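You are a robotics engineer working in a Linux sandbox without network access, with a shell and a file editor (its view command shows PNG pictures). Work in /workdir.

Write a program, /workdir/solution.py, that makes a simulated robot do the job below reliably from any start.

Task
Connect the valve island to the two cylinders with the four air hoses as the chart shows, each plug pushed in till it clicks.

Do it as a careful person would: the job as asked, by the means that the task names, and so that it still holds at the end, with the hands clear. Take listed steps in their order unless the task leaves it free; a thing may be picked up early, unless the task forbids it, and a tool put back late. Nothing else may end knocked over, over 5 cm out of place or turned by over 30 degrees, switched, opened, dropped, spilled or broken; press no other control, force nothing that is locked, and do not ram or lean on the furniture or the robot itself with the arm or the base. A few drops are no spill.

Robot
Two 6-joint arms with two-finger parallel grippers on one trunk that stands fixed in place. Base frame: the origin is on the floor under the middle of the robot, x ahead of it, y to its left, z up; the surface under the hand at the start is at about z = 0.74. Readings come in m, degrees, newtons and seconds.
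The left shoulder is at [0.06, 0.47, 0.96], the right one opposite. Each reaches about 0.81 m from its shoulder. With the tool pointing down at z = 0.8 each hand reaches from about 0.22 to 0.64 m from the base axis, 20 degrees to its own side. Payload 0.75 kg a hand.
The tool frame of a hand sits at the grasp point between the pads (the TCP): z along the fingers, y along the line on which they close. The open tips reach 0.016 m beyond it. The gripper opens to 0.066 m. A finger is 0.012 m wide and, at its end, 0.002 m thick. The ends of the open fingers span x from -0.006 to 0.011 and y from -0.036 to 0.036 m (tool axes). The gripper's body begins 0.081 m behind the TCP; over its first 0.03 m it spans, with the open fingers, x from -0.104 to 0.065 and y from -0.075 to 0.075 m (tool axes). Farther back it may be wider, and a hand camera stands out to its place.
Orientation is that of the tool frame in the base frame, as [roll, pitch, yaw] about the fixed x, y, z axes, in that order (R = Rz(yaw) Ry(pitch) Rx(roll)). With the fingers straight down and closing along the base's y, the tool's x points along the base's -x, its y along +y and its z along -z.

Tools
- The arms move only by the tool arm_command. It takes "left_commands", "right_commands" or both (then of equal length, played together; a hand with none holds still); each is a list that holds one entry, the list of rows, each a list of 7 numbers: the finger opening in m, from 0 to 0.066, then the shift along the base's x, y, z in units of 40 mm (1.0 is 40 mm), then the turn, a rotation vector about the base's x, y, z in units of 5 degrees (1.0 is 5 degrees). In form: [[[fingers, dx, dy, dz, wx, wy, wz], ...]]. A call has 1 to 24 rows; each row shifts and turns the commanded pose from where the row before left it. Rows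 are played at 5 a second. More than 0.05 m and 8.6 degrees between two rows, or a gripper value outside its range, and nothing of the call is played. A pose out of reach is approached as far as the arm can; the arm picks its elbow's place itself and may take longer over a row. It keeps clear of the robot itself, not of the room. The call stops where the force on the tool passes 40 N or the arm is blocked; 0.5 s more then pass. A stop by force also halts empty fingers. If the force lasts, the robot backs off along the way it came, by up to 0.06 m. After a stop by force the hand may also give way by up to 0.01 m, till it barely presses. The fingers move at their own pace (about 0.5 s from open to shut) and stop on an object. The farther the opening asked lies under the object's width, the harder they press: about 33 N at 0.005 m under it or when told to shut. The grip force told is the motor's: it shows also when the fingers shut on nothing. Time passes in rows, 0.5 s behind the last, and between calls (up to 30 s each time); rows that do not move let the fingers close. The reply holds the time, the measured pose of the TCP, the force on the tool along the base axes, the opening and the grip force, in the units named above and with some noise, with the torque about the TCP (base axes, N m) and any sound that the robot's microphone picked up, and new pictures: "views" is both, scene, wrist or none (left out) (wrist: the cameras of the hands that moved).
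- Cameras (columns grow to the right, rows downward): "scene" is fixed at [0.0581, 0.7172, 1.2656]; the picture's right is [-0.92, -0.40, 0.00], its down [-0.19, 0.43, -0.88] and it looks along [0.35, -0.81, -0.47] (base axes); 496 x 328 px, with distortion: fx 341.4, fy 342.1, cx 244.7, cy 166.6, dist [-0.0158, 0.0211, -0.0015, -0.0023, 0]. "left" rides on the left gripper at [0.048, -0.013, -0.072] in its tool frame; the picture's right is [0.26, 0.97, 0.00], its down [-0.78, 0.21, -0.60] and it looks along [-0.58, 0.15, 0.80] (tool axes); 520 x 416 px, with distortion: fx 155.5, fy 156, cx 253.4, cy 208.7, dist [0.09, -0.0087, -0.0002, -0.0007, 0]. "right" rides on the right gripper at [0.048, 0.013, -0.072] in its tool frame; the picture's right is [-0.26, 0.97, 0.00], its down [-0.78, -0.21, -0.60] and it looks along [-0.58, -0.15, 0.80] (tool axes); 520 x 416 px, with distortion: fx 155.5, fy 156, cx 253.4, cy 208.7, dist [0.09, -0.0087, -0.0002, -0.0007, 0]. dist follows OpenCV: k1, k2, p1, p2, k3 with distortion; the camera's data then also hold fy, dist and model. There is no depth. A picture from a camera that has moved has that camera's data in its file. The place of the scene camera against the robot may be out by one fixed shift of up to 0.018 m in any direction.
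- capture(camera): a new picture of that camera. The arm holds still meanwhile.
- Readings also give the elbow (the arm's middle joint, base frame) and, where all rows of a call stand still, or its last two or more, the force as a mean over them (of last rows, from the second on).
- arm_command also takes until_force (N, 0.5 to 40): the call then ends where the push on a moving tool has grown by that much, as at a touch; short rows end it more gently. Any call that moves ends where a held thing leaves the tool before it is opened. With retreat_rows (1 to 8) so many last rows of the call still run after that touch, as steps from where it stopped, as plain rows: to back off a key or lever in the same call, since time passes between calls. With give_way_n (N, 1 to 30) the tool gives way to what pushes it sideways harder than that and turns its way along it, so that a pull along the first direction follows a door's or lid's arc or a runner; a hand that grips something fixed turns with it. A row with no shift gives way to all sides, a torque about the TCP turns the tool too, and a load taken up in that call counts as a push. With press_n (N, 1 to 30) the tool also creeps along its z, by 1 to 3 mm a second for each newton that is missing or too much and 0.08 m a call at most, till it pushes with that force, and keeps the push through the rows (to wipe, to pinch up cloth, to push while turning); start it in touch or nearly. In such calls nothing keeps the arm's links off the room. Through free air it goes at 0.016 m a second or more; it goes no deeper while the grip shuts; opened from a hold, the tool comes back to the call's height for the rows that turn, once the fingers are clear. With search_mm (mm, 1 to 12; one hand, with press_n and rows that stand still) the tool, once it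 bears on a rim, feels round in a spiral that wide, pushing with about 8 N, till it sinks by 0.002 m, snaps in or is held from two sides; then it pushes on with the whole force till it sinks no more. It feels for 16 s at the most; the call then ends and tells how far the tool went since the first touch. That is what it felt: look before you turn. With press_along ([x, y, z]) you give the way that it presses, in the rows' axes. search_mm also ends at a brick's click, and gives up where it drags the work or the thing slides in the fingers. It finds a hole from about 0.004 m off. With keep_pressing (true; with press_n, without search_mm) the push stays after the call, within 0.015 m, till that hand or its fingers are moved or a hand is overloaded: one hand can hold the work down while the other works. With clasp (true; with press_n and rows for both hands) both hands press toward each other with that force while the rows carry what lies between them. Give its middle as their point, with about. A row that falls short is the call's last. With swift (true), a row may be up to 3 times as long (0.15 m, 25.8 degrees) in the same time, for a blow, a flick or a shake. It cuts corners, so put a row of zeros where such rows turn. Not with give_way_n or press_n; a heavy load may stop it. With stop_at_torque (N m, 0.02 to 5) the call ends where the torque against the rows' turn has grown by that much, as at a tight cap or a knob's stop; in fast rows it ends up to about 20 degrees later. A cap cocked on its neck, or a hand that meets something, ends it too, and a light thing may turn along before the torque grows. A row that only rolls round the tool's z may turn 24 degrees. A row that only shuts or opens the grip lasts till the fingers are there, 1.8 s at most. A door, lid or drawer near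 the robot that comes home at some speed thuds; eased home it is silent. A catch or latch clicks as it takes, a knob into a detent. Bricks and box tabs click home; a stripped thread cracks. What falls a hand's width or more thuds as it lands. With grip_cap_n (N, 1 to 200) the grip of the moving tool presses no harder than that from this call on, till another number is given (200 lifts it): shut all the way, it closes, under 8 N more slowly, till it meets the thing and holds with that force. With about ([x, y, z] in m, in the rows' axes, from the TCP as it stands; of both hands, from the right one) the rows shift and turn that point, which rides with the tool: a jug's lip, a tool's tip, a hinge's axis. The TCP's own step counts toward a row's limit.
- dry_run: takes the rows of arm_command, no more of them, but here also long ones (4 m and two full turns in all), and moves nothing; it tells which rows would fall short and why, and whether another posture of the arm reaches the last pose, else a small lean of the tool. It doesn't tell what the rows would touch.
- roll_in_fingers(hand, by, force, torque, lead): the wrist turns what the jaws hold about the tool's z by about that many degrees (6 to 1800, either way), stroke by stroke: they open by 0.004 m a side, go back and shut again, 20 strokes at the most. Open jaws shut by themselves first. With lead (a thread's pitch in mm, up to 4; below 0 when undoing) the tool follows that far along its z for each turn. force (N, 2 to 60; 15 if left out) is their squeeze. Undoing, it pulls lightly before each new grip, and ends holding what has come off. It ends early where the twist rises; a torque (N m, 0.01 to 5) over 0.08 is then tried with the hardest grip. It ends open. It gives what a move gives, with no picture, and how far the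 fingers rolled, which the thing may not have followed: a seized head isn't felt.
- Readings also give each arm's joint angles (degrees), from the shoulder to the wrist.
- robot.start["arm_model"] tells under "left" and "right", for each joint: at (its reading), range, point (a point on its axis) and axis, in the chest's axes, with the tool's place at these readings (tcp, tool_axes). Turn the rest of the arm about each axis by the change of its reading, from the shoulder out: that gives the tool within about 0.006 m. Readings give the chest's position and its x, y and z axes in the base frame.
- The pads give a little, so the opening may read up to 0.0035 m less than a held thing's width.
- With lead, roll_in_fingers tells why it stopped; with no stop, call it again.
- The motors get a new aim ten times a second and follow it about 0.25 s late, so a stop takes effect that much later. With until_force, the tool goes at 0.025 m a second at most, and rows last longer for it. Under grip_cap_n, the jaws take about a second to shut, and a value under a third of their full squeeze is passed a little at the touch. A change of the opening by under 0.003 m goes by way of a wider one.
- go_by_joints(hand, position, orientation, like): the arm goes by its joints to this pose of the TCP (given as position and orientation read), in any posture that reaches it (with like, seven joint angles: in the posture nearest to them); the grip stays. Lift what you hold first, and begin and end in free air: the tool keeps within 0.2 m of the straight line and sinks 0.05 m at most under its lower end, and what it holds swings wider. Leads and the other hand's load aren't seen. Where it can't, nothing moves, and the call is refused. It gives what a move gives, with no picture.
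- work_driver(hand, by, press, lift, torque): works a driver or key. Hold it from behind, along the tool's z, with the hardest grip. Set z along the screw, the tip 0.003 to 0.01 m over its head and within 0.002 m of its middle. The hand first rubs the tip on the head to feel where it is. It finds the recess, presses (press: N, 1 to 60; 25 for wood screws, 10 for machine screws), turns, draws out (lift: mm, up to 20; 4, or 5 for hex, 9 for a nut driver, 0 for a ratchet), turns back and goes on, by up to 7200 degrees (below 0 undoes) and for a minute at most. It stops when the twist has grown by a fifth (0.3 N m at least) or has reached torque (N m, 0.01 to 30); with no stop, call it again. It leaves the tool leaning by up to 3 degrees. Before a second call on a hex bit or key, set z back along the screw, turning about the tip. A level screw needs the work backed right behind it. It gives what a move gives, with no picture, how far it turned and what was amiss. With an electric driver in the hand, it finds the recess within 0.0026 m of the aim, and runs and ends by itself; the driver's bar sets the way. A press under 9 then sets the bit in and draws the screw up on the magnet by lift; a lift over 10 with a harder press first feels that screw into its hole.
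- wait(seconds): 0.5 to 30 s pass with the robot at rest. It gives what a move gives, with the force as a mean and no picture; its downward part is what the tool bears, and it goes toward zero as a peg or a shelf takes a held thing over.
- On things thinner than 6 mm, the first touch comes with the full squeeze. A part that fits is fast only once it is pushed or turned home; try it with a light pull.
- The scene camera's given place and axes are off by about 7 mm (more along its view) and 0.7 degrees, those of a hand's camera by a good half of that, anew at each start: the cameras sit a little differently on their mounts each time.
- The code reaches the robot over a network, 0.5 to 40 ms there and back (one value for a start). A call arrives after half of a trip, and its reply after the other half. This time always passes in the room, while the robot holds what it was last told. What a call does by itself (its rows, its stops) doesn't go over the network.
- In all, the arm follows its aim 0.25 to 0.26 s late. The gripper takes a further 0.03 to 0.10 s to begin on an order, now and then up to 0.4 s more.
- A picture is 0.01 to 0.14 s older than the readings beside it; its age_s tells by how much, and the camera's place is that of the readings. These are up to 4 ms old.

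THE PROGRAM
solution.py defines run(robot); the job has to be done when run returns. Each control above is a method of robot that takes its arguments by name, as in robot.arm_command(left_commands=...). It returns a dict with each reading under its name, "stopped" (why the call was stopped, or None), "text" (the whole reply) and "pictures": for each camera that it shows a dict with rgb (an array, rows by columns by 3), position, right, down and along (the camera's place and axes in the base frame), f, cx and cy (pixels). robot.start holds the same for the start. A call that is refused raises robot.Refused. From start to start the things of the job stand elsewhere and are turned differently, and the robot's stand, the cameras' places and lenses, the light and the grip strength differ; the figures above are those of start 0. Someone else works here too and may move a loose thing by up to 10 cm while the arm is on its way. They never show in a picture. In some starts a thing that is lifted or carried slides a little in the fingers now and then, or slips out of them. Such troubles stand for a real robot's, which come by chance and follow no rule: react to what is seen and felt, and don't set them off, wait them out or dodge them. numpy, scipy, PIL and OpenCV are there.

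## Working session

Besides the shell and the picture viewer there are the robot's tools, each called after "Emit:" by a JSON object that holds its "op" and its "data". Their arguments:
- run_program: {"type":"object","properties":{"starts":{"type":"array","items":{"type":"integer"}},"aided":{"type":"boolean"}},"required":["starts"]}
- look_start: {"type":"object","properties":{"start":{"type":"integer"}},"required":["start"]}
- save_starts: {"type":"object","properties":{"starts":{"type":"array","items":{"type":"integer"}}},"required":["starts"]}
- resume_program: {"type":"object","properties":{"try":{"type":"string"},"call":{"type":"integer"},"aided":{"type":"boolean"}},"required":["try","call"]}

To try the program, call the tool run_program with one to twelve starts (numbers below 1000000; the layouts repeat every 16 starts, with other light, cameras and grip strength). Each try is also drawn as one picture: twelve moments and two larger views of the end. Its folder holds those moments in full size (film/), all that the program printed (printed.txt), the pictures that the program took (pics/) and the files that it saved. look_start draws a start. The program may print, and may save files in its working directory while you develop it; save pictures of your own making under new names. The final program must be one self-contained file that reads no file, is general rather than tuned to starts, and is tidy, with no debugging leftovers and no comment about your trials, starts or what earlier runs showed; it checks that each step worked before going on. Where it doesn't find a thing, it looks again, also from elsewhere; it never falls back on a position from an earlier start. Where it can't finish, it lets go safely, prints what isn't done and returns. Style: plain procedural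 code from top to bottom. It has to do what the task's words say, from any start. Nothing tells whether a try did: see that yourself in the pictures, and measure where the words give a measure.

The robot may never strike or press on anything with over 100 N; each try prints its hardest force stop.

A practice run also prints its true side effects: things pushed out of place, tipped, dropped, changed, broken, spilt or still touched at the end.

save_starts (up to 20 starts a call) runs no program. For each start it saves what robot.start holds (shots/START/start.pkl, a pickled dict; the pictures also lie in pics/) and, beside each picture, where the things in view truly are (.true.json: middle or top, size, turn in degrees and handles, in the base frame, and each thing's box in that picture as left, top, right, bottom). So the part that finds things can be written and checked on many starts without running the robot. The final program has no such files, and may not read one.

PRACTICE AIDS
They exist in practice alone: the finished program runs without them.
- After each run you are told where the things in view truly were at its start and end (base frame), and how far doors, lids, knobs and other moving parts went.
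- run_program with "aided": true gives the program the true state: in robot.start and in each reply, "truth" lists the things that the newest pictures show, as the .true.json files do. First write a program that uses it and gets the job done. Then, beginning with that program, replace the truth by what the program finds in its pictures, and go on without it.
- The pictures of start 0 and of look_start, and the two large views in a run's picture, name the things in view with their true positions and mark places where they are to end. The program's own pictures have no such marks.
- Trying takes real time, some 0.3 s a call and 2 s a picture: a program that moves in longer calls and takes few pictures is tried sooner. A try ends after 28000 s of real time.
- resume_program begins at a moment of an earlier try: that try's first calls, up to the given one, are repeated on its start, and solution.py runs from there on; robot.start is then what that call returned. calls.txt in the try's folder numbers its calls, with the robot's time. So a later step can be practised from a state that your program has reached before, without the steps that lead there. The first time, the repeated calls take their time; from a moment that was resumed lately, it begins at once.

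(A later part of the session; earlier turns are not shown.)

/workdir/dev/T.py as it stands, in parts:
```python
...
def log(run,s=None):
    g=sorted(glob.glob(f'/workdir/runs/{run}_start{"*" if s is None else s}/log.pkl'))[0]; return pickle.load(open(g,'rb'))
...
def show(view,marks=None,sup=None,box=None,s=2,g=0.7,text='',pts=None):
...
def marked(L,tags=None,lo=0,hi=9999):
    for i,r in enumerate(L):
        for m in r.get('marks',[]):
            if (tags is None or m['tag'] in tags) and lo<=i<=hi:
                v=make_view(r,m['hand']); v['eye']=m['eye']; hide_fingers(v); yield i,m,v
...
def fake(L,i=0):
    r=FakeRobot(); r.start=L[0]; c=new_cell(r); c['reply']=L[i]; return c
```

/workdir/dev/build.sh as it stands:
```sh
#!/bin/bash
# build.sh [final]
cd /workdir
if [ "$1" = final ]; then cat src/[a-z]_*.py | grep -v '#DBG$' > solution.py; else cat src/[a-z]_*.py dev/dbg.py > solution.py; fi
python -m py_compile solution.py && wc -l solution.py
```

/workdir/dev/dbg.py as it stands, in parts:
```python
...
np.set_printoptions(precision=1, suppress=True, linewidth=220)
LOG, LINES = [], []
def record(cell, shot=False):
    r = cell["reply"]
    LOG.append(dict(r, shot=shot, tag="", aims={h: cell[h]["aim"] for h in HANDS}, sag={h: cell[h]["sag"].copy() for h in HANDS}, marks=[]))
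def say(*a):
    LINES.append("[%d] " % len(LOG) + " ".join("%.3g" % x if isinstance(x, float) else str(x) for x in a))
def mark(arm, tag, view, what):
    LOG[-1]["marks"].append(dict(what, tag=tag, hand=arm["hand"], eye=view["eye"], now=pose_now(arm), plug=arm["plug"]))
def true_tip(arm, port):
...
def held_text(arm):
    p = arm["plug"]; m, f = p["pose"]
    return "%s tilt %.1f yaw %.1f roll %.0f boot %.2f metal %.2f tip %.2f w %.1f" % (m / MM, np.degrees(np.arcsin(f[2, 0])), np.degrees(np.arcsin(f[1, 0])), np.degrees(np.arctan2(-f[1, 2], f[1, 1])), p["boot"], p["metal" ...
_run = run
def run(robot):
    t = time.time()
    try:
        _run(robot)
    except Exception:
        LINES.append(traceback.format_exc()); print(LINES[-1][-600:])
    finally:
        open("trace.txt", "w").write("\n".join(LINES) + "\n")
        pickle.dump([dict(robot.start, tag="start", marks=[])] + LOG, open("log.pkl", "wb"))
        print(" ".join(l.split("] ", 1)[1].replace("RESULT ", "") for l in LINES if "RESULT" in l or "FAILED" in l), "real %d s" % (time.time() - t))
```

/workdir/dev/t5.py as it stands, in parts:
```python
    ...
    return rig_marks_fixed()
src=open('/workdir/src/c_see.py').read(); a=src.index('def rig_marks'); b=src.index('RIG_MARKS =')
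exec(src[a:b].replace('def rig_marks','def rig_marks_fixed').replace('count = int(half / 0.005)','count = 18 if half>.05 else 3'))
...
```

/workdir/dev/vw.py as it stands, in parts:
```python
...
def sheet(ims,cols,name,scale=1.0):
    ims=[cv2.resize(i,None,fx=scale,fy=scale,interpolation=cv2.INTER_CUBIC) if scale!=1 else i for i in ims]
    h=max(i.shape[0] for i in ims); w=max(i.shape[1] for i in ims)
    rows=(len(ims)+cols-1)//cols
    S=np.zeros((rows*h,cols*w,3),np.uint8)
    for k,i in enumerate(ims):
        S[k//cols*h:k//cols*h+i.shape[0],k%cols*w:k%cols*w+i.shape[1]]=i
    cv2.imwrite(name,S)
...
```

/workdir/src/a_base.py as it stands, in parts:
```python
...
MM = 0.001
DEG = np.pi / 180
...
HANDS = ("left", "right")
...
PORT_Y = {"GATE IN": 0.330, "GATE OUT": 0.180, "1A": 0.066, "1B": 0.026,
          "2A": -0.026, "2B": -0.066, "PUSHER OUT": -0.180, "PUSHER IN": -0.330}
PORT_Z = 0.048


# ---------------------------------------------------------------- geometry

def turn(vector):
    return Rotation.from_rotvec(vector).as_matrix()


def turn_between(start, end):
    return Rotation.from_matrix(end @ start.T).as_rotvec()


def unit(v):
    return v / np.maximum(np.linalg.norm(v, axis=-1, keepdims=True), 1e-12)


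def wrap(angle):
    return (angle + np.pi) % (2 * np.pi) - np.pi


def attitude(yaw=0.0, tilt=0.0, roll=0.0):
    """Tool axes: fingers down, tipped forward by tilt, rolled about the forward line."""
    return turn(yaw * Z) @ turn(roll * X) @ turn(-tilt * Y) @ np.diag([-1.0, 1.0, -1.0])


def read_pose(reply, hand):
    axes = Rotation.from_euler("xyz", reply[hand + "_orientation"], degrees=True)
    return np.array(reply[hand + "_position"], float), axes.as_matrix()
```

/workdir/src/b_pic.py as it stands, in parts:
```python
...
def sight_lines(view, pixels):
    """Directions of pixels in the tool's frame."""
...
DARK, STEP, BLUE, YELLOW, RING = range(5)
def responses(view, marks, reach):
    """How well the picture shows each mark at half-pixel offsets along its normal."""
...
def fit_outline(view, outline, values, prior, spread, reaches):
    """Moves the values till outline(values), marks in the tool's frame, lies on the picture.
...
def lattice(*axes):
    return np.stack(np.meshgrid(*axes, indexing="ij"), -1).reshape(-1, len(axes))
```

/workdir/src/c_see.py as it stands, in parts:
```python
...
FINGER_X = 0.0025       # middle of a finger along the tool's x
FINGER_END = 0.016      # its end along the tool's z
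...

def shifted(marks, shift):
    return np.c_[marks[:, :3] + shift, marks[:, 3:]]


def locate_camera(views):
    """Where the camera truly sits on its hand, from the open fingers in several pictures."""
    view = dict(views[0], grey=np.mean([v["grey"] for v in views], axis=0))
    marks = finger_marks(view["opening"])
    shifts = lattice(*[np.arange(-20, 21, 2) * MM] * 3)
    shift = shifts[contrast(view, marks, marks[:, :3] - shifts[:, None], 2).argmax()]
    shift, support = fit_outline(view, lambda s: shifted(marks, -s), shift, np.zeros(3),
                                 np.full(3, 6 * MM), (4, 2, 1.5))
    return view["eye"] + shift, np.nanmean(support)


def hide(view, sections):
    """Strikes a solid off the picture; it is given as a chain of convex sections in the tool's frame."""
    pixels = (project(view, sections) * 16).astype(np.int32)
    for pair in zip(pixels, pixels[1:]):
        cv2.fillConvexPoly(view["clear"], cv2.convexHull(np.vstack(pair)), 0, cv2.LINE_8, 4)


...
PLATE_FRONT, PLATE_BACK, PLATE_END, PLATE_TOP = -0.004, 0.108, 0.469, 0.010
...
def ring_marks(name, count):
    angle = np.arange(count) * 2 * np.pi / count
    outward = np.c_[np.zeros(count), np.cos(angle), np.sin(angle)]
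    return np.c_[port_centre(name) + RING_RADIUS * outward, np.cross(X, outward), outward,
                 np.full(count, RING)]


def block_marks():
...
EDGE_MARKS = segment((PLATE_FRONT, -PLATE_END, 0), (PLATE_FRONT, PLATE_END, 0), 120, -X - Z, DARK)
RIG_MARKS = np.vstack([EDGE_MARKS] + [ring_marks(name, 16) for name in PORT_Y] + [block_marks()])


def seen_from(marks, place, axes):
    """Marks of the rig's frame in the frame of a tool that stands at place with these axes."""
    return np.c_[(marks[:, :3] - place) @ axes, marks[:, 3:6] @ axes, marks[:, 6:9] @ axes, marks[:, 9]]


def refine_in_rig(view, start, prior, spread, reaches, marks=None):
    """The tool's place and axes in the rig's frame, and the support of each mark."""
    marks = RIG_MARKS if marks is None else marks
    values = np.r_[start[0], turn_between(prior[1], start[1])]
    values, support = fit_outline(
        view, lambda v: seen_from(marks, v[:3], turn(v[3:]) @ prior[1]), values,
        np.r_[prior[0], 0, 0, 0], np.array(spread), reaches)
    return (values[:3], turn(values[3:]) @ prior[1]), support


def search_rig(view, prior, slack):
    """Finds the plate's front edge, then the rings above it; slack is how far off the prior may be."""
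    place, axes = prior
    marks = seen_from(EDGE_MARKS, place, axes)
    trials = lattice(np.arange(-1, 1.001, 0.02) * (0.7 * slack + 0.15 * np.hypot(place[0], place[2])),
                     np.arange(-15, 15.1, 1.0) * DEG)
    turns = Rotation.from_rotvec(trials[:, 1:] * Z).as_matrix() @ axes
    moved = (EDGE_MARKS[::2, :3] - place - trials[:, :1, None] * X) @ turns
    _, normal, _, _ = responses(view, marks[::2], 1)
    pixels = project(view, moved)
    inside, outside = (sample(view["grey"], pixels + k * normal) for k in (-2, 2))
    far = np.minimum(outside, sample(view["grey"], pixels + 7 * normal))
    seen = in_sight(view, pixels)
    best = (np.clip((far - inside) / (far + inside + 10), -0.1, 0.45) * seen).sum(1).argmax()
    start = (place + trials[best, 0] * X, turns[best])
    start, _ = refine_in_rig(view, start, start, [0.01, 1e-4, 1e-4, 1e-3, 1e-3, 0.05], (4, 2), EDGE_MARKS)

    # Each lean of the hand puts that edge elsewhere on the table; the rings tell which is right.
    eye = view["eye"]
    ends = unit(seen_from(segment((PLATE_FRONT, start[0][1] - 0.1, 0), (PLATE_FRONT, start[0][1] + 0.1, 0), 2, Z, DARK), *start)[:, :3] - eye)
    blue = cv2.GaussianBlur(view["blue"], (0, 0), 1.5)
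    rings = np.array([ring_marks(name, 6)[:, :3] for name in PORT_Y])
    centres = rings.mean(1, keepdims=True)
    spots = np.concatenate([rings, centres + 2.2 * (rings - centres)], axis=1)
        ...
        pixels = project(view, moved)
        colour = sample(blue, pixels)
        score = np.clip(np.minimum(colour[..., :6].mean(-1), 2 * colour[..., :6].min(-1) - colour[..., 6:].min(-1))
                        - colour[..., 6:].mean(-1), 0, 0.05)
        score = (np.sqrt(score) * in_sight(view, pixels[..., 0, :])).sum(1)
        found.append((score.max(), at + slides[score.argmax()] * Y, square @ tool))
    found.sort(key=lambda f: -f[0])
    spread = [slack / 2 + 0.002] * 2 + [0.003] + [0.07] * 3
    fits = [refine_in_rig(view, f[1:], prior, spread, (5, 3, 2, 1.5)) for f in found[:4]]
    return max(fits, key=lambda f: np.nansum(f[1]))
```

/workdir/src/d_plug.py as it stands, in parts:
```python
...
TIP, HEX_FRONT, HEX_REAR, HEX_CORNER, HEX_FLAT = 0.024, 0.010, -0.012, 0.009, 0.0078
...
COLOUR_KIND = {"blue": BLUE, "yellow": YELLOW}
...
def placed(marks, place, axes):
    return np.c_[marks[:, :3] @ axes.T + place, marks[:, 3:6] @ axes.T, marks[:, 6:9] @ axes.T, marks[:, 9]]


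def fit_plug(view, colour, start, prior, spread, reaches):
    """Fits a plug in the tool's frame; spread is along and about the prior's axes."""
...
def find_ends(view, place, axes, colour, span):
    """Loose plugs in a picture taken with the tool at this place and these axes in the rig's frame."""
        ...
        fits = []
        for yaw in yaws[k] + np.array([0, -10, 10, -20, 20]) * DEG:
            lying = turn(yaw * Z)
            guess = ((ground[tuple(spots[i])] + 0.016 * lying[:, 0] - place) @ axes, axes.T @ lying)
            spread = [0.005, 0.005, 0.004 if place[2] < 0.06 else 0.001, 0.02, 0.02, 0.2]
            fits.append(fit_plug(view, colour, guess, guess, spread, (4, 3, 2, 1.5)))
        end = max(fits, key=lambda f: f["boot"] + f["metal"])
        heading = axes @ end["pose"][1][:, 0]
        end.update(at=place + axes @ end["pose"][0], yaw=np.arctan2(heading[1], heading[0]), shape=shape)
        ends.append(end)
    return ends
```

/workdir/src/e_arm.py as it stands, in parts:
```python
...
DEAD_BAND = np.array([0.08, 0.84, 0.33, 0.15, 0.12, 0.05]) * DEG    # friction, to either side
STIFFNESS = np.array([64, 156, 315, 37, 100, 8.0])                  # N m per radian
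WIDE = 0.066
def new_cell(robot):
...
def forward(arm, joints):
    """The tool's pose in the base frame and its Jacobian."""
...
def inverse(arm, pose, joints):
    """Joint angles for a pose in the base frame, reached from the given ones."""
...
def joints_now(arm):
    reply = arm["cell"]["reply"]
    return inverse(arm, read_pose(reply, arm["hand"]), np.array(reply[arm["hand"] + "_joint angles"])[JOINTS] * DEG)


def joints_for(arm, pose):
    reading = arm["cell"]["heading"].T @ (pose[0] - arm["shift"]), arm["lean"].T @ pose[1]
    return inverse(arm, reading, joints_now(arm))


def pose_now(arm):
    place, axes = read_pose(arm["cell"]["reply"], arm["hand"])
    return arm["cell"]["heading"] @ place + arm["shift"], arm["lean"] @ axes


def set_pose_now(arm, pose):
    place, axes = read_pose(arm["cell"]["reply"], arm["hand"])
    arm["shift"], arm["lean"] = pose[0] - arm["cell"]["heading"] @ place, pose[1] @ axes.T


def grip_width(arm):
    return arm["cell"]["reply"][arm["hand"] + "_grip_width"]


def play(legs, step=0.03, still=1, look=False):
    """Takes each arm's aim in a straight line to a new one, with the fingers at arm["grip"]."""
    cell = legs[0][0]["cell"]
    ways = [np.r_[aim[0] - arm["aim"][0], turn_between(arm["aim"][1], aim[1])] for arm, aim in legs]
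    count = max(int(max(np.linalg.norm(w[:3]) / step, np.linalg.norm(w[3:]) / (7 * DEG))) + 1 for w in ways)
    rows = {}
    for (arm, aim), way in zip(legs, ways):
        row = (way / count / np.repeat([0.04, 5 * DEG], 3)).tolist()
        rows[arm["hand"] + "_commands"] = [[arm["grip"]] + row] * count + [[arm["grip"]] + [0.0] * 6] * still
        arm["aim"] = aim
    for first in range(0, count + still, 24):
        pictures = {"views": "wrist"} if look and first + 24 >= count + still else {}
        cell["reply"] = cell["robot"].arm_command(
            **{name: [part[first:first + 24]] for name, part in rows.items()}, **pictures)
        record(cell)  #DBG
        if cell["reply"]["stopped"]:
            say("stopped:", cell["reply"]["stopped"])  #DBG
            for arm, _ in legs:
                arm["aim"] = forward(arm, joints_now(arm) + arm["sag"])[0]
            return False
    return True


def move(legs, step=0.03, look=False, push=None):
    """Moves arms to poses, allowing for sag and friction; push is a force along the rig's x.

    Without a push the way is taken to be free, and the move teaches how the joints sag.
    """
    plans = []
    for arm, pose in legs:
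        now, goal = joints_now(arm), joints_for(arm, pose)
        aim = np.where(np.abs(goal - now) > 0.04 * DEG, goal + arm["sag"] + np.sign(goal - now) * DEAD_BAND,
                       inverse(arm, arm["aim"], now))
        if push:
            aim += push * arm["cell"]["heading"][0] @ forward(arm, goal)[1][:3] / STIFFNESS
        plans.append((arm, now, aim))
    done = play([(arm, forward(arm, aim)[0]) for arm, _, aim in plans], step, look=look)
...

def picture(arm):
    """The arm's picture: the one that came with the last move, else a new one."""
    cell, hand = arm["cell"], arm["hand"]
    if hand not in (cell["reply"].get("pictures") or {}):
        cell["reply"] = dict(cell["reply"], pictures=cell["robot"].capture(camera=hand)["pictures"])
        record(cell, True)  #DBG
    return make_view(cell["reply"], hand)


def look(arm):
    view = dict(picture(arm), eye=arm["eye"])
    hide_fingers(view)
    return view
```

View /workdir/v/a.png

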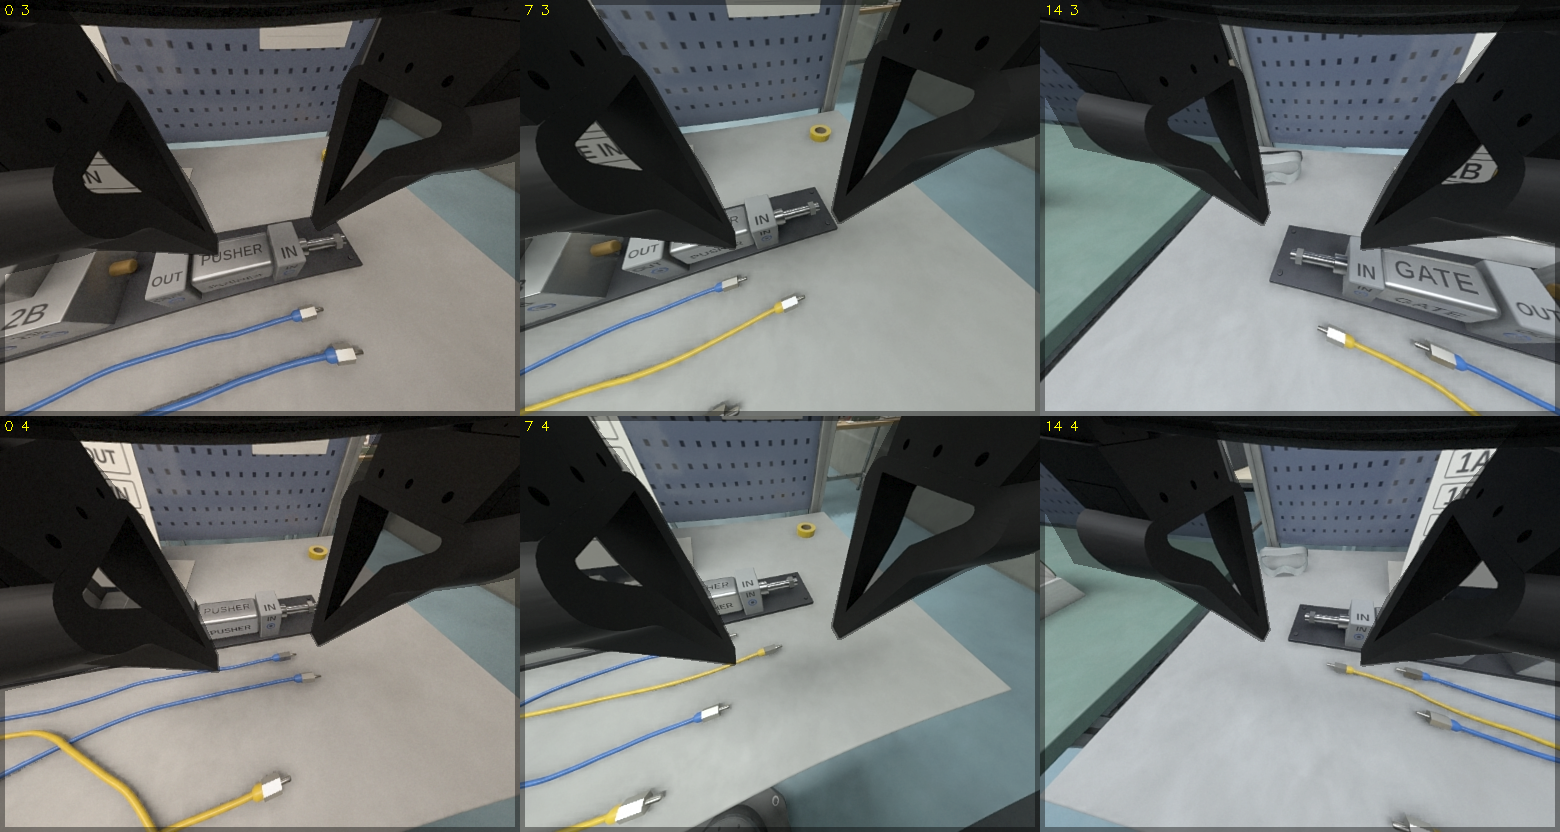

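```bash
cd /workdir; python - <<'EOF'
p='src/e_arm.py'; s=open(p).read()
a=s.index('def grip_width(arm):'); b=s.index('def picture(arm):')
s=s[:a]+'''def grip_width(arm):
    return arm["cell"]["reply"][arm["hand"] + "_grip_width"]


def holding(arm):
    return arm["grip"] == 0 and 0.012 < grip_width(arm) < 0.0185


def resting_aim(arm):
    """The aim at which the arm stays where it is without pushing."""
    return forward(arm, joints_now(arm) + arm["sag"])[0]


def play(legs, step=0.03, still=1, look=False, **options):
    """Takes each arm's aim in a straight line to a new one, with the fingers at arm["grip"]."""
    cell = legs[0][0]["cell"]
    ways = [np.r_[aim[0] - arm["aim"][0], turn_between(arm["aim"][1], aim[1])] for arm, aim in legs]
    count = max(int(max(np.linalg.norm(w[:3]) / step, np.linalg.norm(w[3:]) / (7 * DEG))) + 1 for w in ways)
    rows = {}
    for (arm, aim), way in zip(legs, ways):
        row = (way / count / np.repeat([0.04, 5 * DEG], 3)).tolist()
        rows[arm["hand"] + "_commands"] = [[arm["grip"]] + row] * count + [[arm["grip"]] + [0.0] * 6] * still
        arm["aim"] = aim
    for first in range(0, count + still, 24):
        pictures = {"views": "wrist"} if look and first + 24 >= count + still else {}
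        cell["reply"] = cell["robot"].arm_command(
            **{name: [part[first:first + 24]] for name, part in rows.items()}, **pictures, **options)
        record(cell)  #DBG
        if cell["reply"]["stopped"] or options:
            for arm, _ in legs:
                arm["aim"] = resting_aim(arm)
        if cell["reply"]["stopped"]:
            say("stopped:", cell["reply"]["stopped"])  #DBG
            return False
    return True


def move(legs, step=0.03, look=False, push=None):
    """Moves arms to poses, allowing for sag and friction; push is a force along the rig's x.

    Without a push the way has to be free, and the move teaches how the joints sag.
    """
    plans = []
    for arm, pose in legs:
        now, goal = joints_now(arm), joints_for(arm, pose)
        aim = np.where(np.abs(goal - now) > 0.04 * DEG, goal + arm["sag"] + np.sign(goal - now) * DEAD_BAND,
                       inverse(arm, arm["aim"], now))
        if push:
            aim += push * arm["cell"]["heading"][0] @ forward(arm, goal)[1][:3] / STIFFNESS
        plans.append((arm, now, aim))
    done = play([(arm, forward(arm, aim)[0]) for arm, _, aim in plans], step, look=look)
    for arm, before, aim in plans:
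        check(not arm["plug"] or holding(arm), "the plug slipped out of the fingers")
        if push is None:
            check(done, "the arm was stopped on its way")
            now = joints_now(arm)
            went, lag = now - before, aim - now
            rate = np.interp(np.abs(went), [0.11 * DEG, 0.12 * DEG, 1.5 * DEG], [0, 0.5, 1])
            arm["sag"] += rate * (lag - np.sign(went) * DEAD_BAND - arm["sag"])
            arm["sag"] = np.clip(np.clip(arm["sag"], lag - 1.2 * DEAD_BAND, lag + 1.2 * DEAD_BAND), -3 * DEG, 3 * DEG)


def settle(arm, pose, tolerance, step=0.02, tries=5):
    """Moves again and again till the readings are within the tolerance along each axis."""
    for _ in range(tries):
        move([(arm, pose)], step)
        if (np.abs(pose_now(arm)[0] - pose[0]) < tolerance).all():
            break


def set_grip(arm, opening):
    """Eases any push and sets the fingers."""
    play([(arm, resting_aim(arm))], 0.004)
    arm["grip"] = opening
    play([(arm, arm["aim"])], still=4)


'''+s[b:]
open(p,'w').write(s)

p='src/a_base.py'; s=open(p).read()
s=s.replace('''PORT_Z = 0.048

''','''PORT_Z = 0.048

# The chart, as colour, valve port and cylinder port.  The inner valve ports come first,
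# since the fingers need room beside them.
CHART = [("blue", "2A", "GATE OUT"), ("yellow", "1B", "PUSHER IN"),
         ("blue", "1A", "PUSHER OUT"), ("yellow", "2B", "GATE IN")]


def check(condition, trouble):
    """Ends the present attempt when a step has not worked."""
    if not condition:
        raise RuntimeError(trouble)

''')
open(p,'w').write(s)

p='src/c_see.py'; s=open(p).read()
s=s.replace('''RIG_MARKS = np.vstack([EDGE_MARKS] + [ring_marks(name, 16) for name in PORT_Y] + [block_marks()])
''','''

def rig_marks(ports):
    return np.vstack([EDGE_MARKS, block_marks()] + [ring_marks(name, 16) for name in ports])


def edge_share(support):
    """How much of the plate's front edge, as far as it is in sight, was found."""
    edge = support[:len(EDGE_MARKS)]
    return np.nansum(edge) / max(np.isfinite(edge).sum(), 10)
''')
s=s.replace('''def refine_in_rig(view, start, prior, spread, reaches, marks=None):
    """The tool's place and axes in the rig's frame, and the support of each mark."""
    marks = RIG_MARKS if marks is None else marks
''','''def refine_in_rig(view, marks, start, prior, spread, reaches):
    """The tool's place and axes in the rig's frame, and the support of each mark."""
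''')
s=s.replace('def search_rig(view, prior, slack):','def search_rig(view, marks, prior, slack):')
s=s.replace('''    marks = seen_from(EDGE_MARKS, place, axes)
    trials''','''    trials''').replace('responses(view, marks[::2], 1)','responses(view, seen_from(EDGE_MARKS[::2], place, axes), 1)')
s=s.replace('refine_in_rig(view, start, start, [0.01, 1e-4, 1e-4, 1e-3, 1e-3, 0.05], (4, 2), EDGE_MARKS)','refine_in_rig(view, EDGE_MARKS, start, start, [0.01, 1e-4, 1e-4, 1e-3, 1e-3, 0.05], (4, 2))')
s=s.replace('refine_in_rig(view, f[1:], prior','refine_in_rig(view, marks, f[1:], prior')
open(p,'w').write(s)
EOF
cat > src/f_job.py <<'EOF'


# ---------------------------------------------------------------- finding the rig and the hoses

SURVEY_HEIGHT = 0.21
CARRY_HEIGHT = 0.075
TILT = 15 * DEG
SURVEY_SPOTS = [(-0.06, 0.28), (-0.17, 0.27), (-0.09, 0.15), (-0.17, 0.15), (-0.11, 0.42)]


def find_rig(cell):
    """Sets each arm's frame to the rig's, and finds where the cameras sit on the hands."""
    arms = [cell[hand] for hand in HANDS]
    views = {arm["hand"]: [picture(arm)] for arm in arms}
    marks, found = rig_marks(PORT_Y), {}
    for x, y, tilt in ((-0.17, 0.17, 30), (-0.20, 0.13, 25), (-0.15, 0.22, 30), (-0.22, 0.20, 35)):
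        move([(arm, (np.array([x, arm["side"] * y, 0.19]), attitude(0, tilt * DEG))) for arm in arms], look=True)
        for arm in arms:
            views[arm["hand"]].append(picture(arm))
            arm["eye"] = locate_camera(views[arm["hand"]])
            pose, support = search_rig(look(arm), marks, pose_now(arm), 0.16)
            rings = np.nansum(support[marks[:, 9] == RING]) / 16
            say(arm["hand"], "eye", arm["eye"] / MM, "rig", pose[0] / MM, edge_share(support), rings)  #DBG
            if edge_share(support) > 0.9 and rings > 1.0:
                found[arm["hand"]] = pose, read_pose(cell["reply"], arm["hand"])
        if len(found) == 2:
            seen, read = (found["left"][k][0] - found["right"][k][0] for k in (0, 1))
            if abs(np.linalg.norm(seen) - np.linalg.norm(read)) < 0.025:
                cell["heading"] = turn(wrap(np.arctan2(seen[1], seen[0]) - np.arctan2(read[1], read[0])) * Z)
                for arm in arms:
                    pose, reading = found[arm["hand"]]
                    arm["table fit"] = pose[0] - cell["heading"] @ reading[0], pose[1] @ reading[1].T
                return
    check(False, "the valve island was not found")


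def apart(one, other):
    return np.linalg.norm((one["at"] - other["at"])[:2])


def coloured_ground(view, pose):
    """Points of the table, in the rig's frame, that a hose covers in this picture."""
    rows, columns = np.nonzero((view["blue"] > 0.14) | (view["yellow"] > 0.14))
    if not len(rows):
        return np.zeros((0, 3))
    lines = sight_lines(view, np.c_[columns, rows]) @ pose[1].T
    lines = lines[lines[:, 2] < -0.45]
    eye = pose[0] + pose[1] @ view["eye"]
    points = eye + lines * (0.004 - eye[2]) / lines[:, 2:]
    return points[points[:, 0] < PLATE_FRONT]


def room(end, ends, hoses):
    """The free width beside a plug's axis where the fingers go, to its left and to its right."""
    body = lattice(np.arange(-0.012, 0.011, 0.004), [-HEX_CORNER, 0, HEX_CORNER], [0])
    points = np.vstack([hoses] + [e["at"] + body @ turn(e["yaw"] * Z).T for e in ends if e is not end])
    along, across, _ = ((points - end["at"]) @ turn(end["yaw"] * Z)).T
    across = across[np.abs(along) < 0.007]
    return np.array([min([0.03, *(k * across)[k * across > 0.0085]]) for k in (1, -1)])


def loose_ends(arm, colour, span):
    """The plugs of this colour that lie on the table in the arm's picture."""
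    view = look(arm)
    ends = [end for each in COLOUR_KIND for end in find_ends(view, *pose_now(arm), each, span)]
    mark(arm, "ends", view, {"marks": np.vstack([np.zeros((0, 10))] + [e["marks"] for e in ends]), "support": np.concatenate([[]] + [e["support"] for e in ends])})  #DBG
    say("     ", arm["hand"], "sees", *ends_text(ends))  #DBG
    ends = [e for e in ends if e["quality"] > 1.8 and e["metal"] > 0.2 and e["at"][0] < -0.008]
    hoses = coloured_ground(view, pose_now(arm))
    for end in ends:
        end["room"] = room(end, ends, hoses)
    return [e for e in ends if e["colour"] == colour]


def over_table(arm, x, y):
    """A pose for looking down, with the picture square to the rig."""
    return np.array([x, y, SURVEY_HEIGHT]), attitude(-arm["side"] * 15 * DEG)


def survey(arms, colour):
    """Looks over each arm's half of the table till it has seen the plugs that have to lie there."""
    for arm in arms:
        arm["shift"], arm["lean"] = arm["table fit"]
        arm.update(grip=WIDE, ends=[])
    for x, y in SURVEY_SPOTS:
        arms = [arm for arm in arms if len(arm["ends"]) < open_ports(arm, colour)]
        if not arms:
            break
        move([(arm, over_table(arm, x, arm["side"] * y)) for arm in arms], look=True)
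        for arm in arms:
            arm["ends"] += [e for e in loose_ends(arm, colour, 0.3) if e["at"][1] * arm["side"] > -0.04
                            and all(apart(e, known) > 0.016 for known in arm["ends"])]


def arm_for(cell, port):
    return cell["left" if PORT_Y[port] > 0 else "right"]


def open_ports(arm, colour):
    """How many plugs of this colour are still to go in on this arm's side."""
    cell = arm["cell"]
    return sum(arm_for(cell, port) is arm and port not in cell["filled"]
               for each, *ports in CHART if each == colour for port in ports)


# ---------------------------------------------------------------- picking a plug up

def grasp_pose(arm, end, opening, offset=0.0):
    """The pose with the finger ends on the table beside the hexagon, leaning clear of the rig."""
    lean = np.clip(23 * DEG - np.arctan((-end["at"][0] - 0.022) / 0.08), 0, 30 * DEG)
    for yaw in end["yaw"] - arm["side"] * np.arange(0, 60, 3) * DEG:
        axes = attitude(yaw, TILT + lean * max(np.cos(yaw), 0), -lean * np.sin(yaw))
        corners = lattice([-0.005, 0.005], [-opening / 2 - 0.001, opening / 2 + 0.001], [0]) @ axes.T
        depth = (HEX_FLAT + corners[:, 2].min()) / -axes[2, 2]
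        place = end["at"] + turn(end["yaw"] * Z) @ [-0.001, offset, 0] + axes @ [-FINGER_X, 0, depth - FINGER_END]
        if abs(joints_for(arm, (place, axes))[5]) < 167 * DEG:
            break
    return place, axes


def raised(pose, height):
    return pose[0] + height * Z, pose[1]


def sight_end(arm, end, span, within):
    """The same plug in a new picture."""
    ends = [e for e in loose_ends(arm, end["colour"], span) if apart(e, end) < within]
    check(ends, "a plug was no longer where it had been seen")
    return min(ends, key=lambda e: apart(e, end))


def take(arm, end, within):
    """Picks a plug up by its hexagon, with the camera over the hose; it may have moved by within."""
    arm["grip"] = 0.045
    for _ in range(3):
        expected = end
        move([(arm, raised(grasp_pose(arm, end, 0.03), 0.09))], look=True)
        end = sight_end(arm, end, 0.18, within)
        if apart(end, expected) < 0.02:
            break
    inner = np.clip(end["room"] - 0.003, 0.011, 0.015)
    arm["grip"], offset = float(inner.sum()), (inner[0] - inner[1]) / 2
    say(arm["hand"], "take", end["colour"], end["at"] / MM, end["yaw"] / DEG, "room", end["room"] / MM)  #DBG
    settle(arm, raised(grasp_pose(arm, end, arm["grip"], offset), 0.026), 0.002)
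    end = sight_end(arm, end, 0.07, 0.012)
    pose = grasp_pose(arm, end, arm["grip"], offset)
    settle(arm, raised(pose, 0.018), np.array([0.001, 0.001, 0.003]), tries=3)
    say("  above", (pose_now(arm)[0] - pose[0]) / MM, force_text(arm))  #DBG
    move([(arm, raised(pose, -0.002))], 0.005, push=0)
    say("  down", (pose_now(arm)[0] - pose[0]) / MM, force_text(arm))  #DBG
    set_grip(arm, 0.0)
    say("  shut", (pose_now(arm)[0] - pose[0]) / MM, force_text(arm), grip_width(arm))  #DBG
    check(holding(arm), "the fingers missed the plug")
    place, axes = pose_now(arm)
    middle = axes.T @ (end["at"] - place) * [1, 0, 1]
    heading = unit(axes.T @ turn(end["yaw"] * Z)[:, 0] * [1, 0, 1])
    arm["plug"] = {"colour": end["colour"], "pose": (middle, np.c_[heading, Y, np.cross(heading, Y)])}
    say("  grasped", middle / MM)  #DBG
    move([(arm, raised(pose, 0.025))], 0.012)
    place, axes = raised(pose, CARRY_HEIGHT)
    move([(arm, (np.array([min(place[0], -0.07), place[1], place[2]]), axes))], 0.02)


def find_mate(holder, seeker, colour):
    """The other end of the held hose, with room for the fingers.

    Where two plugs of its colour lie about, or the plug is hemmed in, the holder draws
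    the hose outward step by step; the plug that follows twice, alone, is the right one.
    """
    count, known = open_ports(seeker, colour), seeker["ends"]
    spot = np.mean([e["at"] for e in known], axis=0) if known else np.array([-0.12, seeker["side"] * 0.2, 0])
    move([(seeker, over_table(seeker, spot[0] + 0.025, seeker["side"] * max(abs(spot[1]), 0.15)))], look=True)
    place, axes = pose_now(holder)
    ends, mate, proofs = loose_ends(seeker, colour, 0.3), None, 0
    for pull in np.arange(0.025, 0.21, 0.025):
        if count == 1 and len(ends) == 1:
            mate, proofs = ends[0], 2
        if proofs >= 2 and (mate["room"].min() > 0.015 and all(e is mate or apart(e, mate) > 0.035 for e in ends)
                            or mate["at"][1] * seeker["side"] < 0.08):
            break
        move([(holder, (place + holder["side"] * pull * Y, axes))], 0.015)
        before, ends = ends, loose_ends(seeker, colour, 0.3)
        ways = [min([0.1] + [apart(e, old) for old in before]) for e in ends]
        moved = [e for e, way in zip(ends, ways) if 0.012 < way < 0.04]
        if len(moved) == 1 and sum(way < 0.007 for way in ways) >= count - 1:
            proofs = proofs + 1 if mate and apart(moved[0], mate) < 0.04 else 1
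            mate = moved[0]
        else:
            mate, proofs = None, 0
        say("  pull", pull, np.array(ways) / MM, proofs)  #DBG
    check(proofs >= 2, "the hose's other end was not found")
    return mate


# ---------------------------------------------------------------- plugging in

def tip_now(arm):
    (place, axes), (middle, frame) = pose_now(arm), arm["plug"]["pose"]
    return place + axes @ (middle + TIP * frame[:, 0])


def plug_pose(arm, tip):
    """The tool's pose that puts the held plug's tip at this point, square to the rig."""
    middle, frame = arm["plug"]["pose"]
    axes = attitude(0, TILT, arm["roll"])
    for _ in range(2):
        axes = turn(np.cross(axes @ frame[:, 0], X)) @ axes
    return tip - axes @ (middle + TIP * frame[:, 0]), axes


def before_port(port, distance, height=PORT_Z):
    return np.array([-distance, PORT_Y[port], height])


def choose_roll(arm, port):
    """Leans the hand toward its own shoulder where the port lies far across."""
    for roll in np.arange(0, 36, 5) * DEG:
        arm["roll"] = -arm["side"] * roll
        if joints_for(arm, plug_pose(arm, before_port(port, -0.013)))[2] > 50 * DEG:
            break


def measure_plug(arm):
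    """Finds how the plug sits in the fingers, and checks that it can be pushed home like that."""
    view, colour, (middle, frame) = picture(arm), arm["plug"]["colour"], arm["plug"]["pose"]
    view["eye"] = arm["eye"]
    heading = unit(frame[:, 0] * [1, 0, 1])
    level = np.c_[heading, Y, np.cross(heading, Y)]
    spread = [0.004, 0.0003, 0.0012, 0.1, 0.12, 0.015]
    fits = []
    for along, pitch, roll in lattice([0, -0.003, 0.003, -0.006, 0.006], np.array([0, -8, 8, -16, 16]) * DEG, [0, 30 * DEG]):
        prior = middle * [1, 0, 1] + along * heading, level @ turn(pitch * Y) @ turn(roll * X)
        fits.append(fit_plug(view, colour, prior, prior, spread, (4, 3, 2, 1.5, 1.5)))
    arm["plug"] = plug = max(fits, key=lambda f: f["boot"] + f["metal"])
    mark(arm, "held", view, plug)  #DBG
    say(arm["hand"], "held", held_text(arm))  #DBG
    middle, frame = plug["pose"]
    check(plug["boot"] > 0.45 and plug["metal"] > 0.35 and 0 < np.arcsin(frame[2, 0]) < 27 * DEG
          and -0.007 < middle[0] < 0.0065 and middle[2] < 0.014, "the plug sat badly in the fingers")


def sight_port(arm, port, slack):
    """Corrects the arm's frame from a picture of the port; tells whether the port was made out."""
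    view, prior, (middle, frame) = look(arm), pose_now(arm), arm["plug"]["pose"]
    hide(view, np.array([middle + lattice([x], [-r, r], [-r, r]) @ frame.T for x, r in
                         ((-TIP, HEX_FLAT), (HEX_FRONT, HEX_FLAT), (HEX_FRONT, 0.003), (TIP, 0.003))]))
    marks = rig_marks([name for name in PORT_Y if name not in arm["cell"]["filled"]] + [port] * 3)
    fits = [refine_in_rig(view, marks, prior, prior, [slack / 2] * 3 + [0.02] * 3, (5, 3, 2, 1.5))]
    if slack > 0.005:
        fits.append(search_rig(view, marks, prior, slack))
    pose, support = max(fits, key=lambda f: np.nansum(f[1]))
    ring = np.nansum(support[-16:]) / 16
    say("  rig", (pose[0] - prior[0]) / MM, turn_between(prior[1], pose[1]) / DEG, "edge", edge_share(support), "ring", ring, "all", np.nansum(support))  #DBG
    mark(arm, "rig", view, {"marks": seen_from(marks, *pose), "support": support, "fit": pose, "port": port})  #DBG
    if ring > 0.3 and edge_share(support) > 0.5:
        set_pose_now(arm, pose)
        return True
    return False


def line_up(arm, port, line):
    """Brings the plug's tip in front of a point of the port's face, looking again as it comes closer."""
    for distance, aside in ((0.022, 0), (0.04, 0), (0.022, 0.008), (0.022, -0.008)):
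        settle(arm, plug_pose(arm, line - distance * X + aside * Y), 0.002)
        if sight_port(arm, port, 0.02):
            settle(arm, plug_pose(arm, line - 0.008 * X), np.array([0.002, 0.001, 0.001]))
            if sight_port(arm, port, 0.003):
                say("  seen", (tip_now(arm) - line) / MM, true_tip(arm, port))  #DBG
                settle(arm, plug_pose(arm, line - 0.004 * X), np.array([0.0015, 0.0005, 0.0005]))
                say("  ready", (tip_now(arm) - line) / MM)  #DBG
                return
    check(False, "the port " + port + " was not made out")


def push_home(arm, port, line):
    """Feeds the nipple into the bore, then pushes harder and harder till the plug snaps in."""
    move([(arm, plug_pose(arm, line + 0.0015 * X))], 0.003, push=1)
    say("   touch", (tip_now(arm) - line) / MM)  #DBG
    for force in (5, 8, 11, 14, 16, 20, 24):
        if force < 15:
            depth = (tip_now(arm) - line)[0]
            move([(arm, plug_pose(arm, line + (depth + 0.002) * X))], 0.003, push=force)
        else:
            play([(arm, arm["aim"])], still=8, press_n=force, press_along=arm["cell"]["heading"][0].tolist())
        snap = "snap" in arm["cell"]["reply"]["text"]
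        depth = (tip_now(arm) - line)[0]
        say("   push", force, (tip_now(arm) - line) / MM, force_text(arm), grip_width(arm), snap)  #DBG
        if snap:
            return True
        if force == 8:  #DBG
            mark(arm, "contact", look(arm), {"port": port})  #DBG
            say("   ", true_tip(arm, port))  #DBG
        if force == 8 and depth < 0.003:
            return False
    return False


def plug_in(arm, port):
    """Puts the held plug into its port, trying a little to each side where it meets the rim."""
    for dy, dz in ((0, 0), (0, 1.3), (0, -1.3), (1.3, 0), (-1.3, 0)):
        move([(arm, plug_pose(arm, before_port(port, 0.09, 0.055)))], 0.02, look=True)
        measure_plug(arm)
        line = before_port(port, 0) + np.array([0, dy, dz]) * MM
        say(" try", port, dy, dz, "roll", arm["roll"] / DEG)  #DBG
        line_up(arm, port, line)
        if push_home(arm, port, line):
            arm["cell"]["filled"].append(port)
            say("RESULT", port)  #DBG
            return
        play([(arm, resting_aim(arm))], 0.004)
        move([(arm, plug_pose(arm, line - 0.015 * X))], 0.005, push=0)
    check(False, "the plug did not go into " + port)


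def let_go(arm):
    """Opens a little and draws the fingers off upward and back."""
    arm["plug"] = None
    set_grip(arm, max(0.026, min(arm["grip"], grip_width(arm))))
    place, axes = pose_now(arm)
    if place[2] < 0.1:
        move([(arm, (place - 0.03 * axes[:, 2], axes))], 0.01, push=0)
        move([(arm, (np.array([min(place[0], -0.08), place[1], 0.14]), axes))], push=0)


def put_down(arm):
    """Lays the held plug on the table on the arm's own side, pointing outward."""
    place, axes = pose_now(arm)
    place = np.array([min(place[0], -0.10), place[1], place[2]])
    move([(arm, (place, axes))], 0.01, push=0)
    heading = axes @ arm["plug"]["pose"][1][:, 0]
    yaw = arm["side"] * max(arm["side"] * np.arctan2(heading[1], heading[0]), 45 * DEG)
    spot = np.array([place[0], arm["side"] * max(arm["side"] * place[1], 0.13), HEX_FLAT])
    pose = grasp_pose(arm, {"at": spot, "yaw": yaw}, 0.016)
    move([(arm, raised(pose, 0.04))], 0.02)
    move([(arm, raised(pose, 0.004))], 0.008, push=0)


# ---------------------------------------------------------------- the job

def stand_clear(cell):
    """Lays down whatever is held and lifts both hands away from the work."""
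    for arm in (cell[hand] for hand in HANDS):
        for step in ((put_down, let_go) if arm["plug"] and holding(arm) else (let_go,)):
            try:
                step(arm)
            except (RuntimeError, cell["robot"].Refused) as trouble:
                print("While letting go:", trouble)


def connect(cell, colour, ports):
    """Picks up the ends of one hose that are still loose and plugs them in, the valve's end first."""
    arms = [arm_for(cell, port) for port in ports]
    survey(arms, colour)
    fewest = min(open_ports(arm, colour) for arm in arms)
    choices = [(min(e["room"].min(), 0.018) + 0.2 * min(-e["at"][0], 0.05) - 0.01 * abs(e["at"][1]), arm, e)
               for arm in arms if open_ports(arm, colour) == fewest for e in arm["ends"]]
    check(choices, "no " + colour + " plug was found")
    _, first, end = max(choices, key=lambda c: c[0])
    take(first, end, 0.13)
    for arm in arms:
        if arm is not first:
            take(arm, find_mate(first, arm, colour), 0.02 if open_ports(arm, colour) > 1 else 0.13)
    for arm, port in zip(arms, ports):
        choose_roll(arm, port)
    move([(arm, plug_pose(arm, before_port(port, 0.10, CARRY_HEIGHT))) for arm, port in zip(arms, ports)], 0.02)
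    for arm, port in zip(arms, ports):
        plug_in(arm, port)
        let_go(arm)
        move([(arm, over_table(arm, -0.10, arm["side"] * 0.28))])


def next_hose(cell):
    """The colour and the open ports of the hose to work on.

    A hose that is in at one end waits for its twin, after which its loose end is unmistakable.
    """
    left = [(colour, [port for port in ports if port not in cell["filled"]]) for colour, *ports in CHART]
    for colour, ports in left:
        if len(ports) == 2 or ports and not any(c == colour and len(p) == 2 for c, p in left):
            return colour, ports
    return None


def run(robot):
    cell = new_cell(robot)
    for _ in range(14):
        try:
            if "table fit" not in cell["left"]:
                find_rig(cell)
            while next_hose(cell):
                connect(cell, *next_hose(cell))
            break
        except (RuntimeError, robot.Refused) as trouble:
            say("FAILED", trouble)  #DBG
            print("Setback:", trouble)
            stand_clear(cell)
    missing = [port for port in PORT_Y if port not in cell["filled"]]
    print("Not connected: " + ", ".join(missing) if missing else "All eight plugs have clicked in.")
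EOF
python - <<'EOF'
p='/workdir/src/d_plug.py'; s=open(p).read()
s=s.replace('''yaw=np.arctan2(heading[1], heading[0]), shape=shape)''','''yaw=np.arctan2(heading[1], heading[0]),
                   quality=shape + end["boot"] + end["metal"])''')
open(p,'w').write(s)
p='/workdir/src/c_see.py'; s=open(p).read()
s=s.replace('''    shift, support = fit_outline(view, lambda s: shifted(marks, -s), shift, np.zeros(3),
                                 np.full(3, 6 * MM), (4, 2, 1.5))
    return view["eye"] + shift, np.nanmean(support)''','''    shift, _ = fit_outline(view, lambda s: placed(marks, -s, np.eye(3)), shift, np.zeros(3),
                           np.full(3, 6 * MM), (4, 2, 1.5))
    return view["eye"] + shift''')
s=s.replace('''def shifted(marks, shift):
    return np.c_[marks[:, :3] + shift, marks[:, 3:]]


''','')
open(p,'w').write(s)
p='/workdir/dev/dbg.py'; s=open(p).read()
s=s.replace('_run = run','''def ends_text(ends):
    return ["%s(%d %d %.1f y%d q%.1f m%.1f)" % (e["colour"][0], *(e["at"] / MM), e["yaw"] / DEG, e["quality"], e["metal"]) for e in ends]
def force_text(arm):
    return "F" + str(np.array(arm["cell"]["reply"][arm["hand"] + "_contact_force"]).round().astype(int))
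_run = run''')
s=s.replace('''print(" ".join(l.split("] ", 1)[1].replace("RESULT ", "") for l in LINES if "RESULT" in l or "FAILED" in l), "real %d s" % (time.time() - t))''','''print("calls", len(LOG), "real %d s" % (time.time() - t))''')
s=s.replace('''    LOG.append(dict(r, shot''','''    if not shot and len(LOG) > LIMIT: raise KeyError("call limit")
    LOG.append(dict(r, shot''').replace('LOG, LINES = [], []','LOG, LINES, LIMIT = [], [], 520')
open(p,'w').write(s)
EOF
dev/build.sh
cat > dev/t14.py <<'EOF'
exec(open('/workdir/dev/T.py').read())
exec(open('/workdir/dev/dbg.py').read().split('_run = run')[0])
src=open('/workdir/src/f_job.py').read(); exec(src)
ims=[]
for s in (0,8):
  L=log('017',s)
  for i,m,v in list(marked(L,['rig']))[:8]:
    c=fake(L,i); a=c[m['hand']]; a['eye']=m['eye']; a['plug']=m['plug']; set_pose_now(a,m['now']); LOG.append({'marks':[]})
    port=min(PORT_Y,key=lambda p:abs(PORT_Y[p]-tip_now(a)[1]))
    ok=sight_port(a,port,0.02); print(s,i,port,LINES[-1],'vs old',(pose_now(a)[0]-m['pose'][0])/MM)
    k=LOG[-1]['marks'][0]; ims.append(show(v,k['marks'],k['support'],box=(160,120,360,300),s=2,text=f'{s} {i}'))
sheet(ims[:4]+ims[8:12],4,'v/a.png')
EOF
python dev/t14.py
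```

```text
1100 solution.py
0 36 GATE OUT [1]   rig [-1.1 -0.6  0.6] [-0.6 -0.1 -0.4] edge 0.991 ring 0.727 all 146 vs old [-0.2  0.1  0.1]
0 38 GATE OUT [2]   rig [-0.3 -0.  -0. ] [-0.1 -0.3 -0. ] edge 0.996 ring 0.478 all 131 vs old [-0.1  0.1 -0. ]
0 52 2A [3]   rig [-1.2 -0.9 -3.4] [ 0.1 -0.4 -0.1] edge 0.996 ring 0.427 all 107 vs old [ 3.3 -0.3 -4.3]
0 54 2A [4]   rig [ 2.   0.2 -4.3] [ 5.7 -0.8  5.1] edge 0.995 ring 0.603 all 136 vs old [ 2.  -0.3 -4.2]
0 64 2A [5]   rig [ 2.  -0.8 -4.1] [ 5.7 -0.7  4.3] edge 0.996 ring 0.649 all 129 vs old [ 2.3 -0.8 -4.1]
0 66 2A [6]   rig [ 2.4 -0.5 -4.2] [ 4.9 -1.   4. ] edge 0.996 ring 0.493 all 131 vs old [ 2.1 -1.  -4.2]
0 76 2A [7]   rig [ 2.3 -1.9 -4.9] [ 4.9 -0.8  3.6] edge 0.995 ring 0.651 all 130 vs old [  5.3 -13.8  -4.6]
0 82 2A [8]   rig [  6.2 -12.8  -4.5] [2.9 1.2 2.3] edge 0.996 ring 0 all 104 vs old [-0.7  0.1 -0.3]
8 29 GATE OUT [9]   rig [-3.4  1.1  1.6] [ 0.4 -0.4  0.7] edge 0.994 ring 0.49 all 128 vs old [-0.3 -0.   0.3]
8 31 GATE OUT [10]   rig [-0.5  0.5  0. ] [-0.1 -0.2 -0.1] edge 0.993 ring 0.543 all 133 vs old [-0.3  0.  -0.1]
8 48 2A [11]   rig [-4.   3.5  2.9] [ 0.3 -1.4 -0.3] edge 0.998 ring 0.925 all 153 vs old [-1.3  0.4  0.2]
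8 50 2A [12]   rig [-1.1  0.7  0.1] [-0.5 -0.7 -0.4] edge 0.997 ring 0.781 all 161 vs old [-0.9  0.2  0.4]
8 66 2A [13]   rig [-2.1 -0.1 -0.5] [-0.7  0.4 -0.2] edge 0.998 ring 0.647 all 141 vs old [-0.1 -0.1 -0. ]
8 68 2A [14]   rig [ 0.1 -0.1 -0.2] [-0.  -0.6 -0. ] edge 0.997 ring 0.373 all 130 vs old [ 0.  -0.1 -0.1]
8 85 2A [15]   rig [-0.  -0.  -0.1] [0.  0.3 0. ] edge 0.998 ring 0.644 all 148 vs old [-0.9  0.2 -0.2]
8 88 2A [16]   rig [-0.9  0.  -0.3] [-0.3 -0.9 -0.3] edge 0.998 ring 0.373 all 134 vs old [-0.4  0.  -0.3]
```

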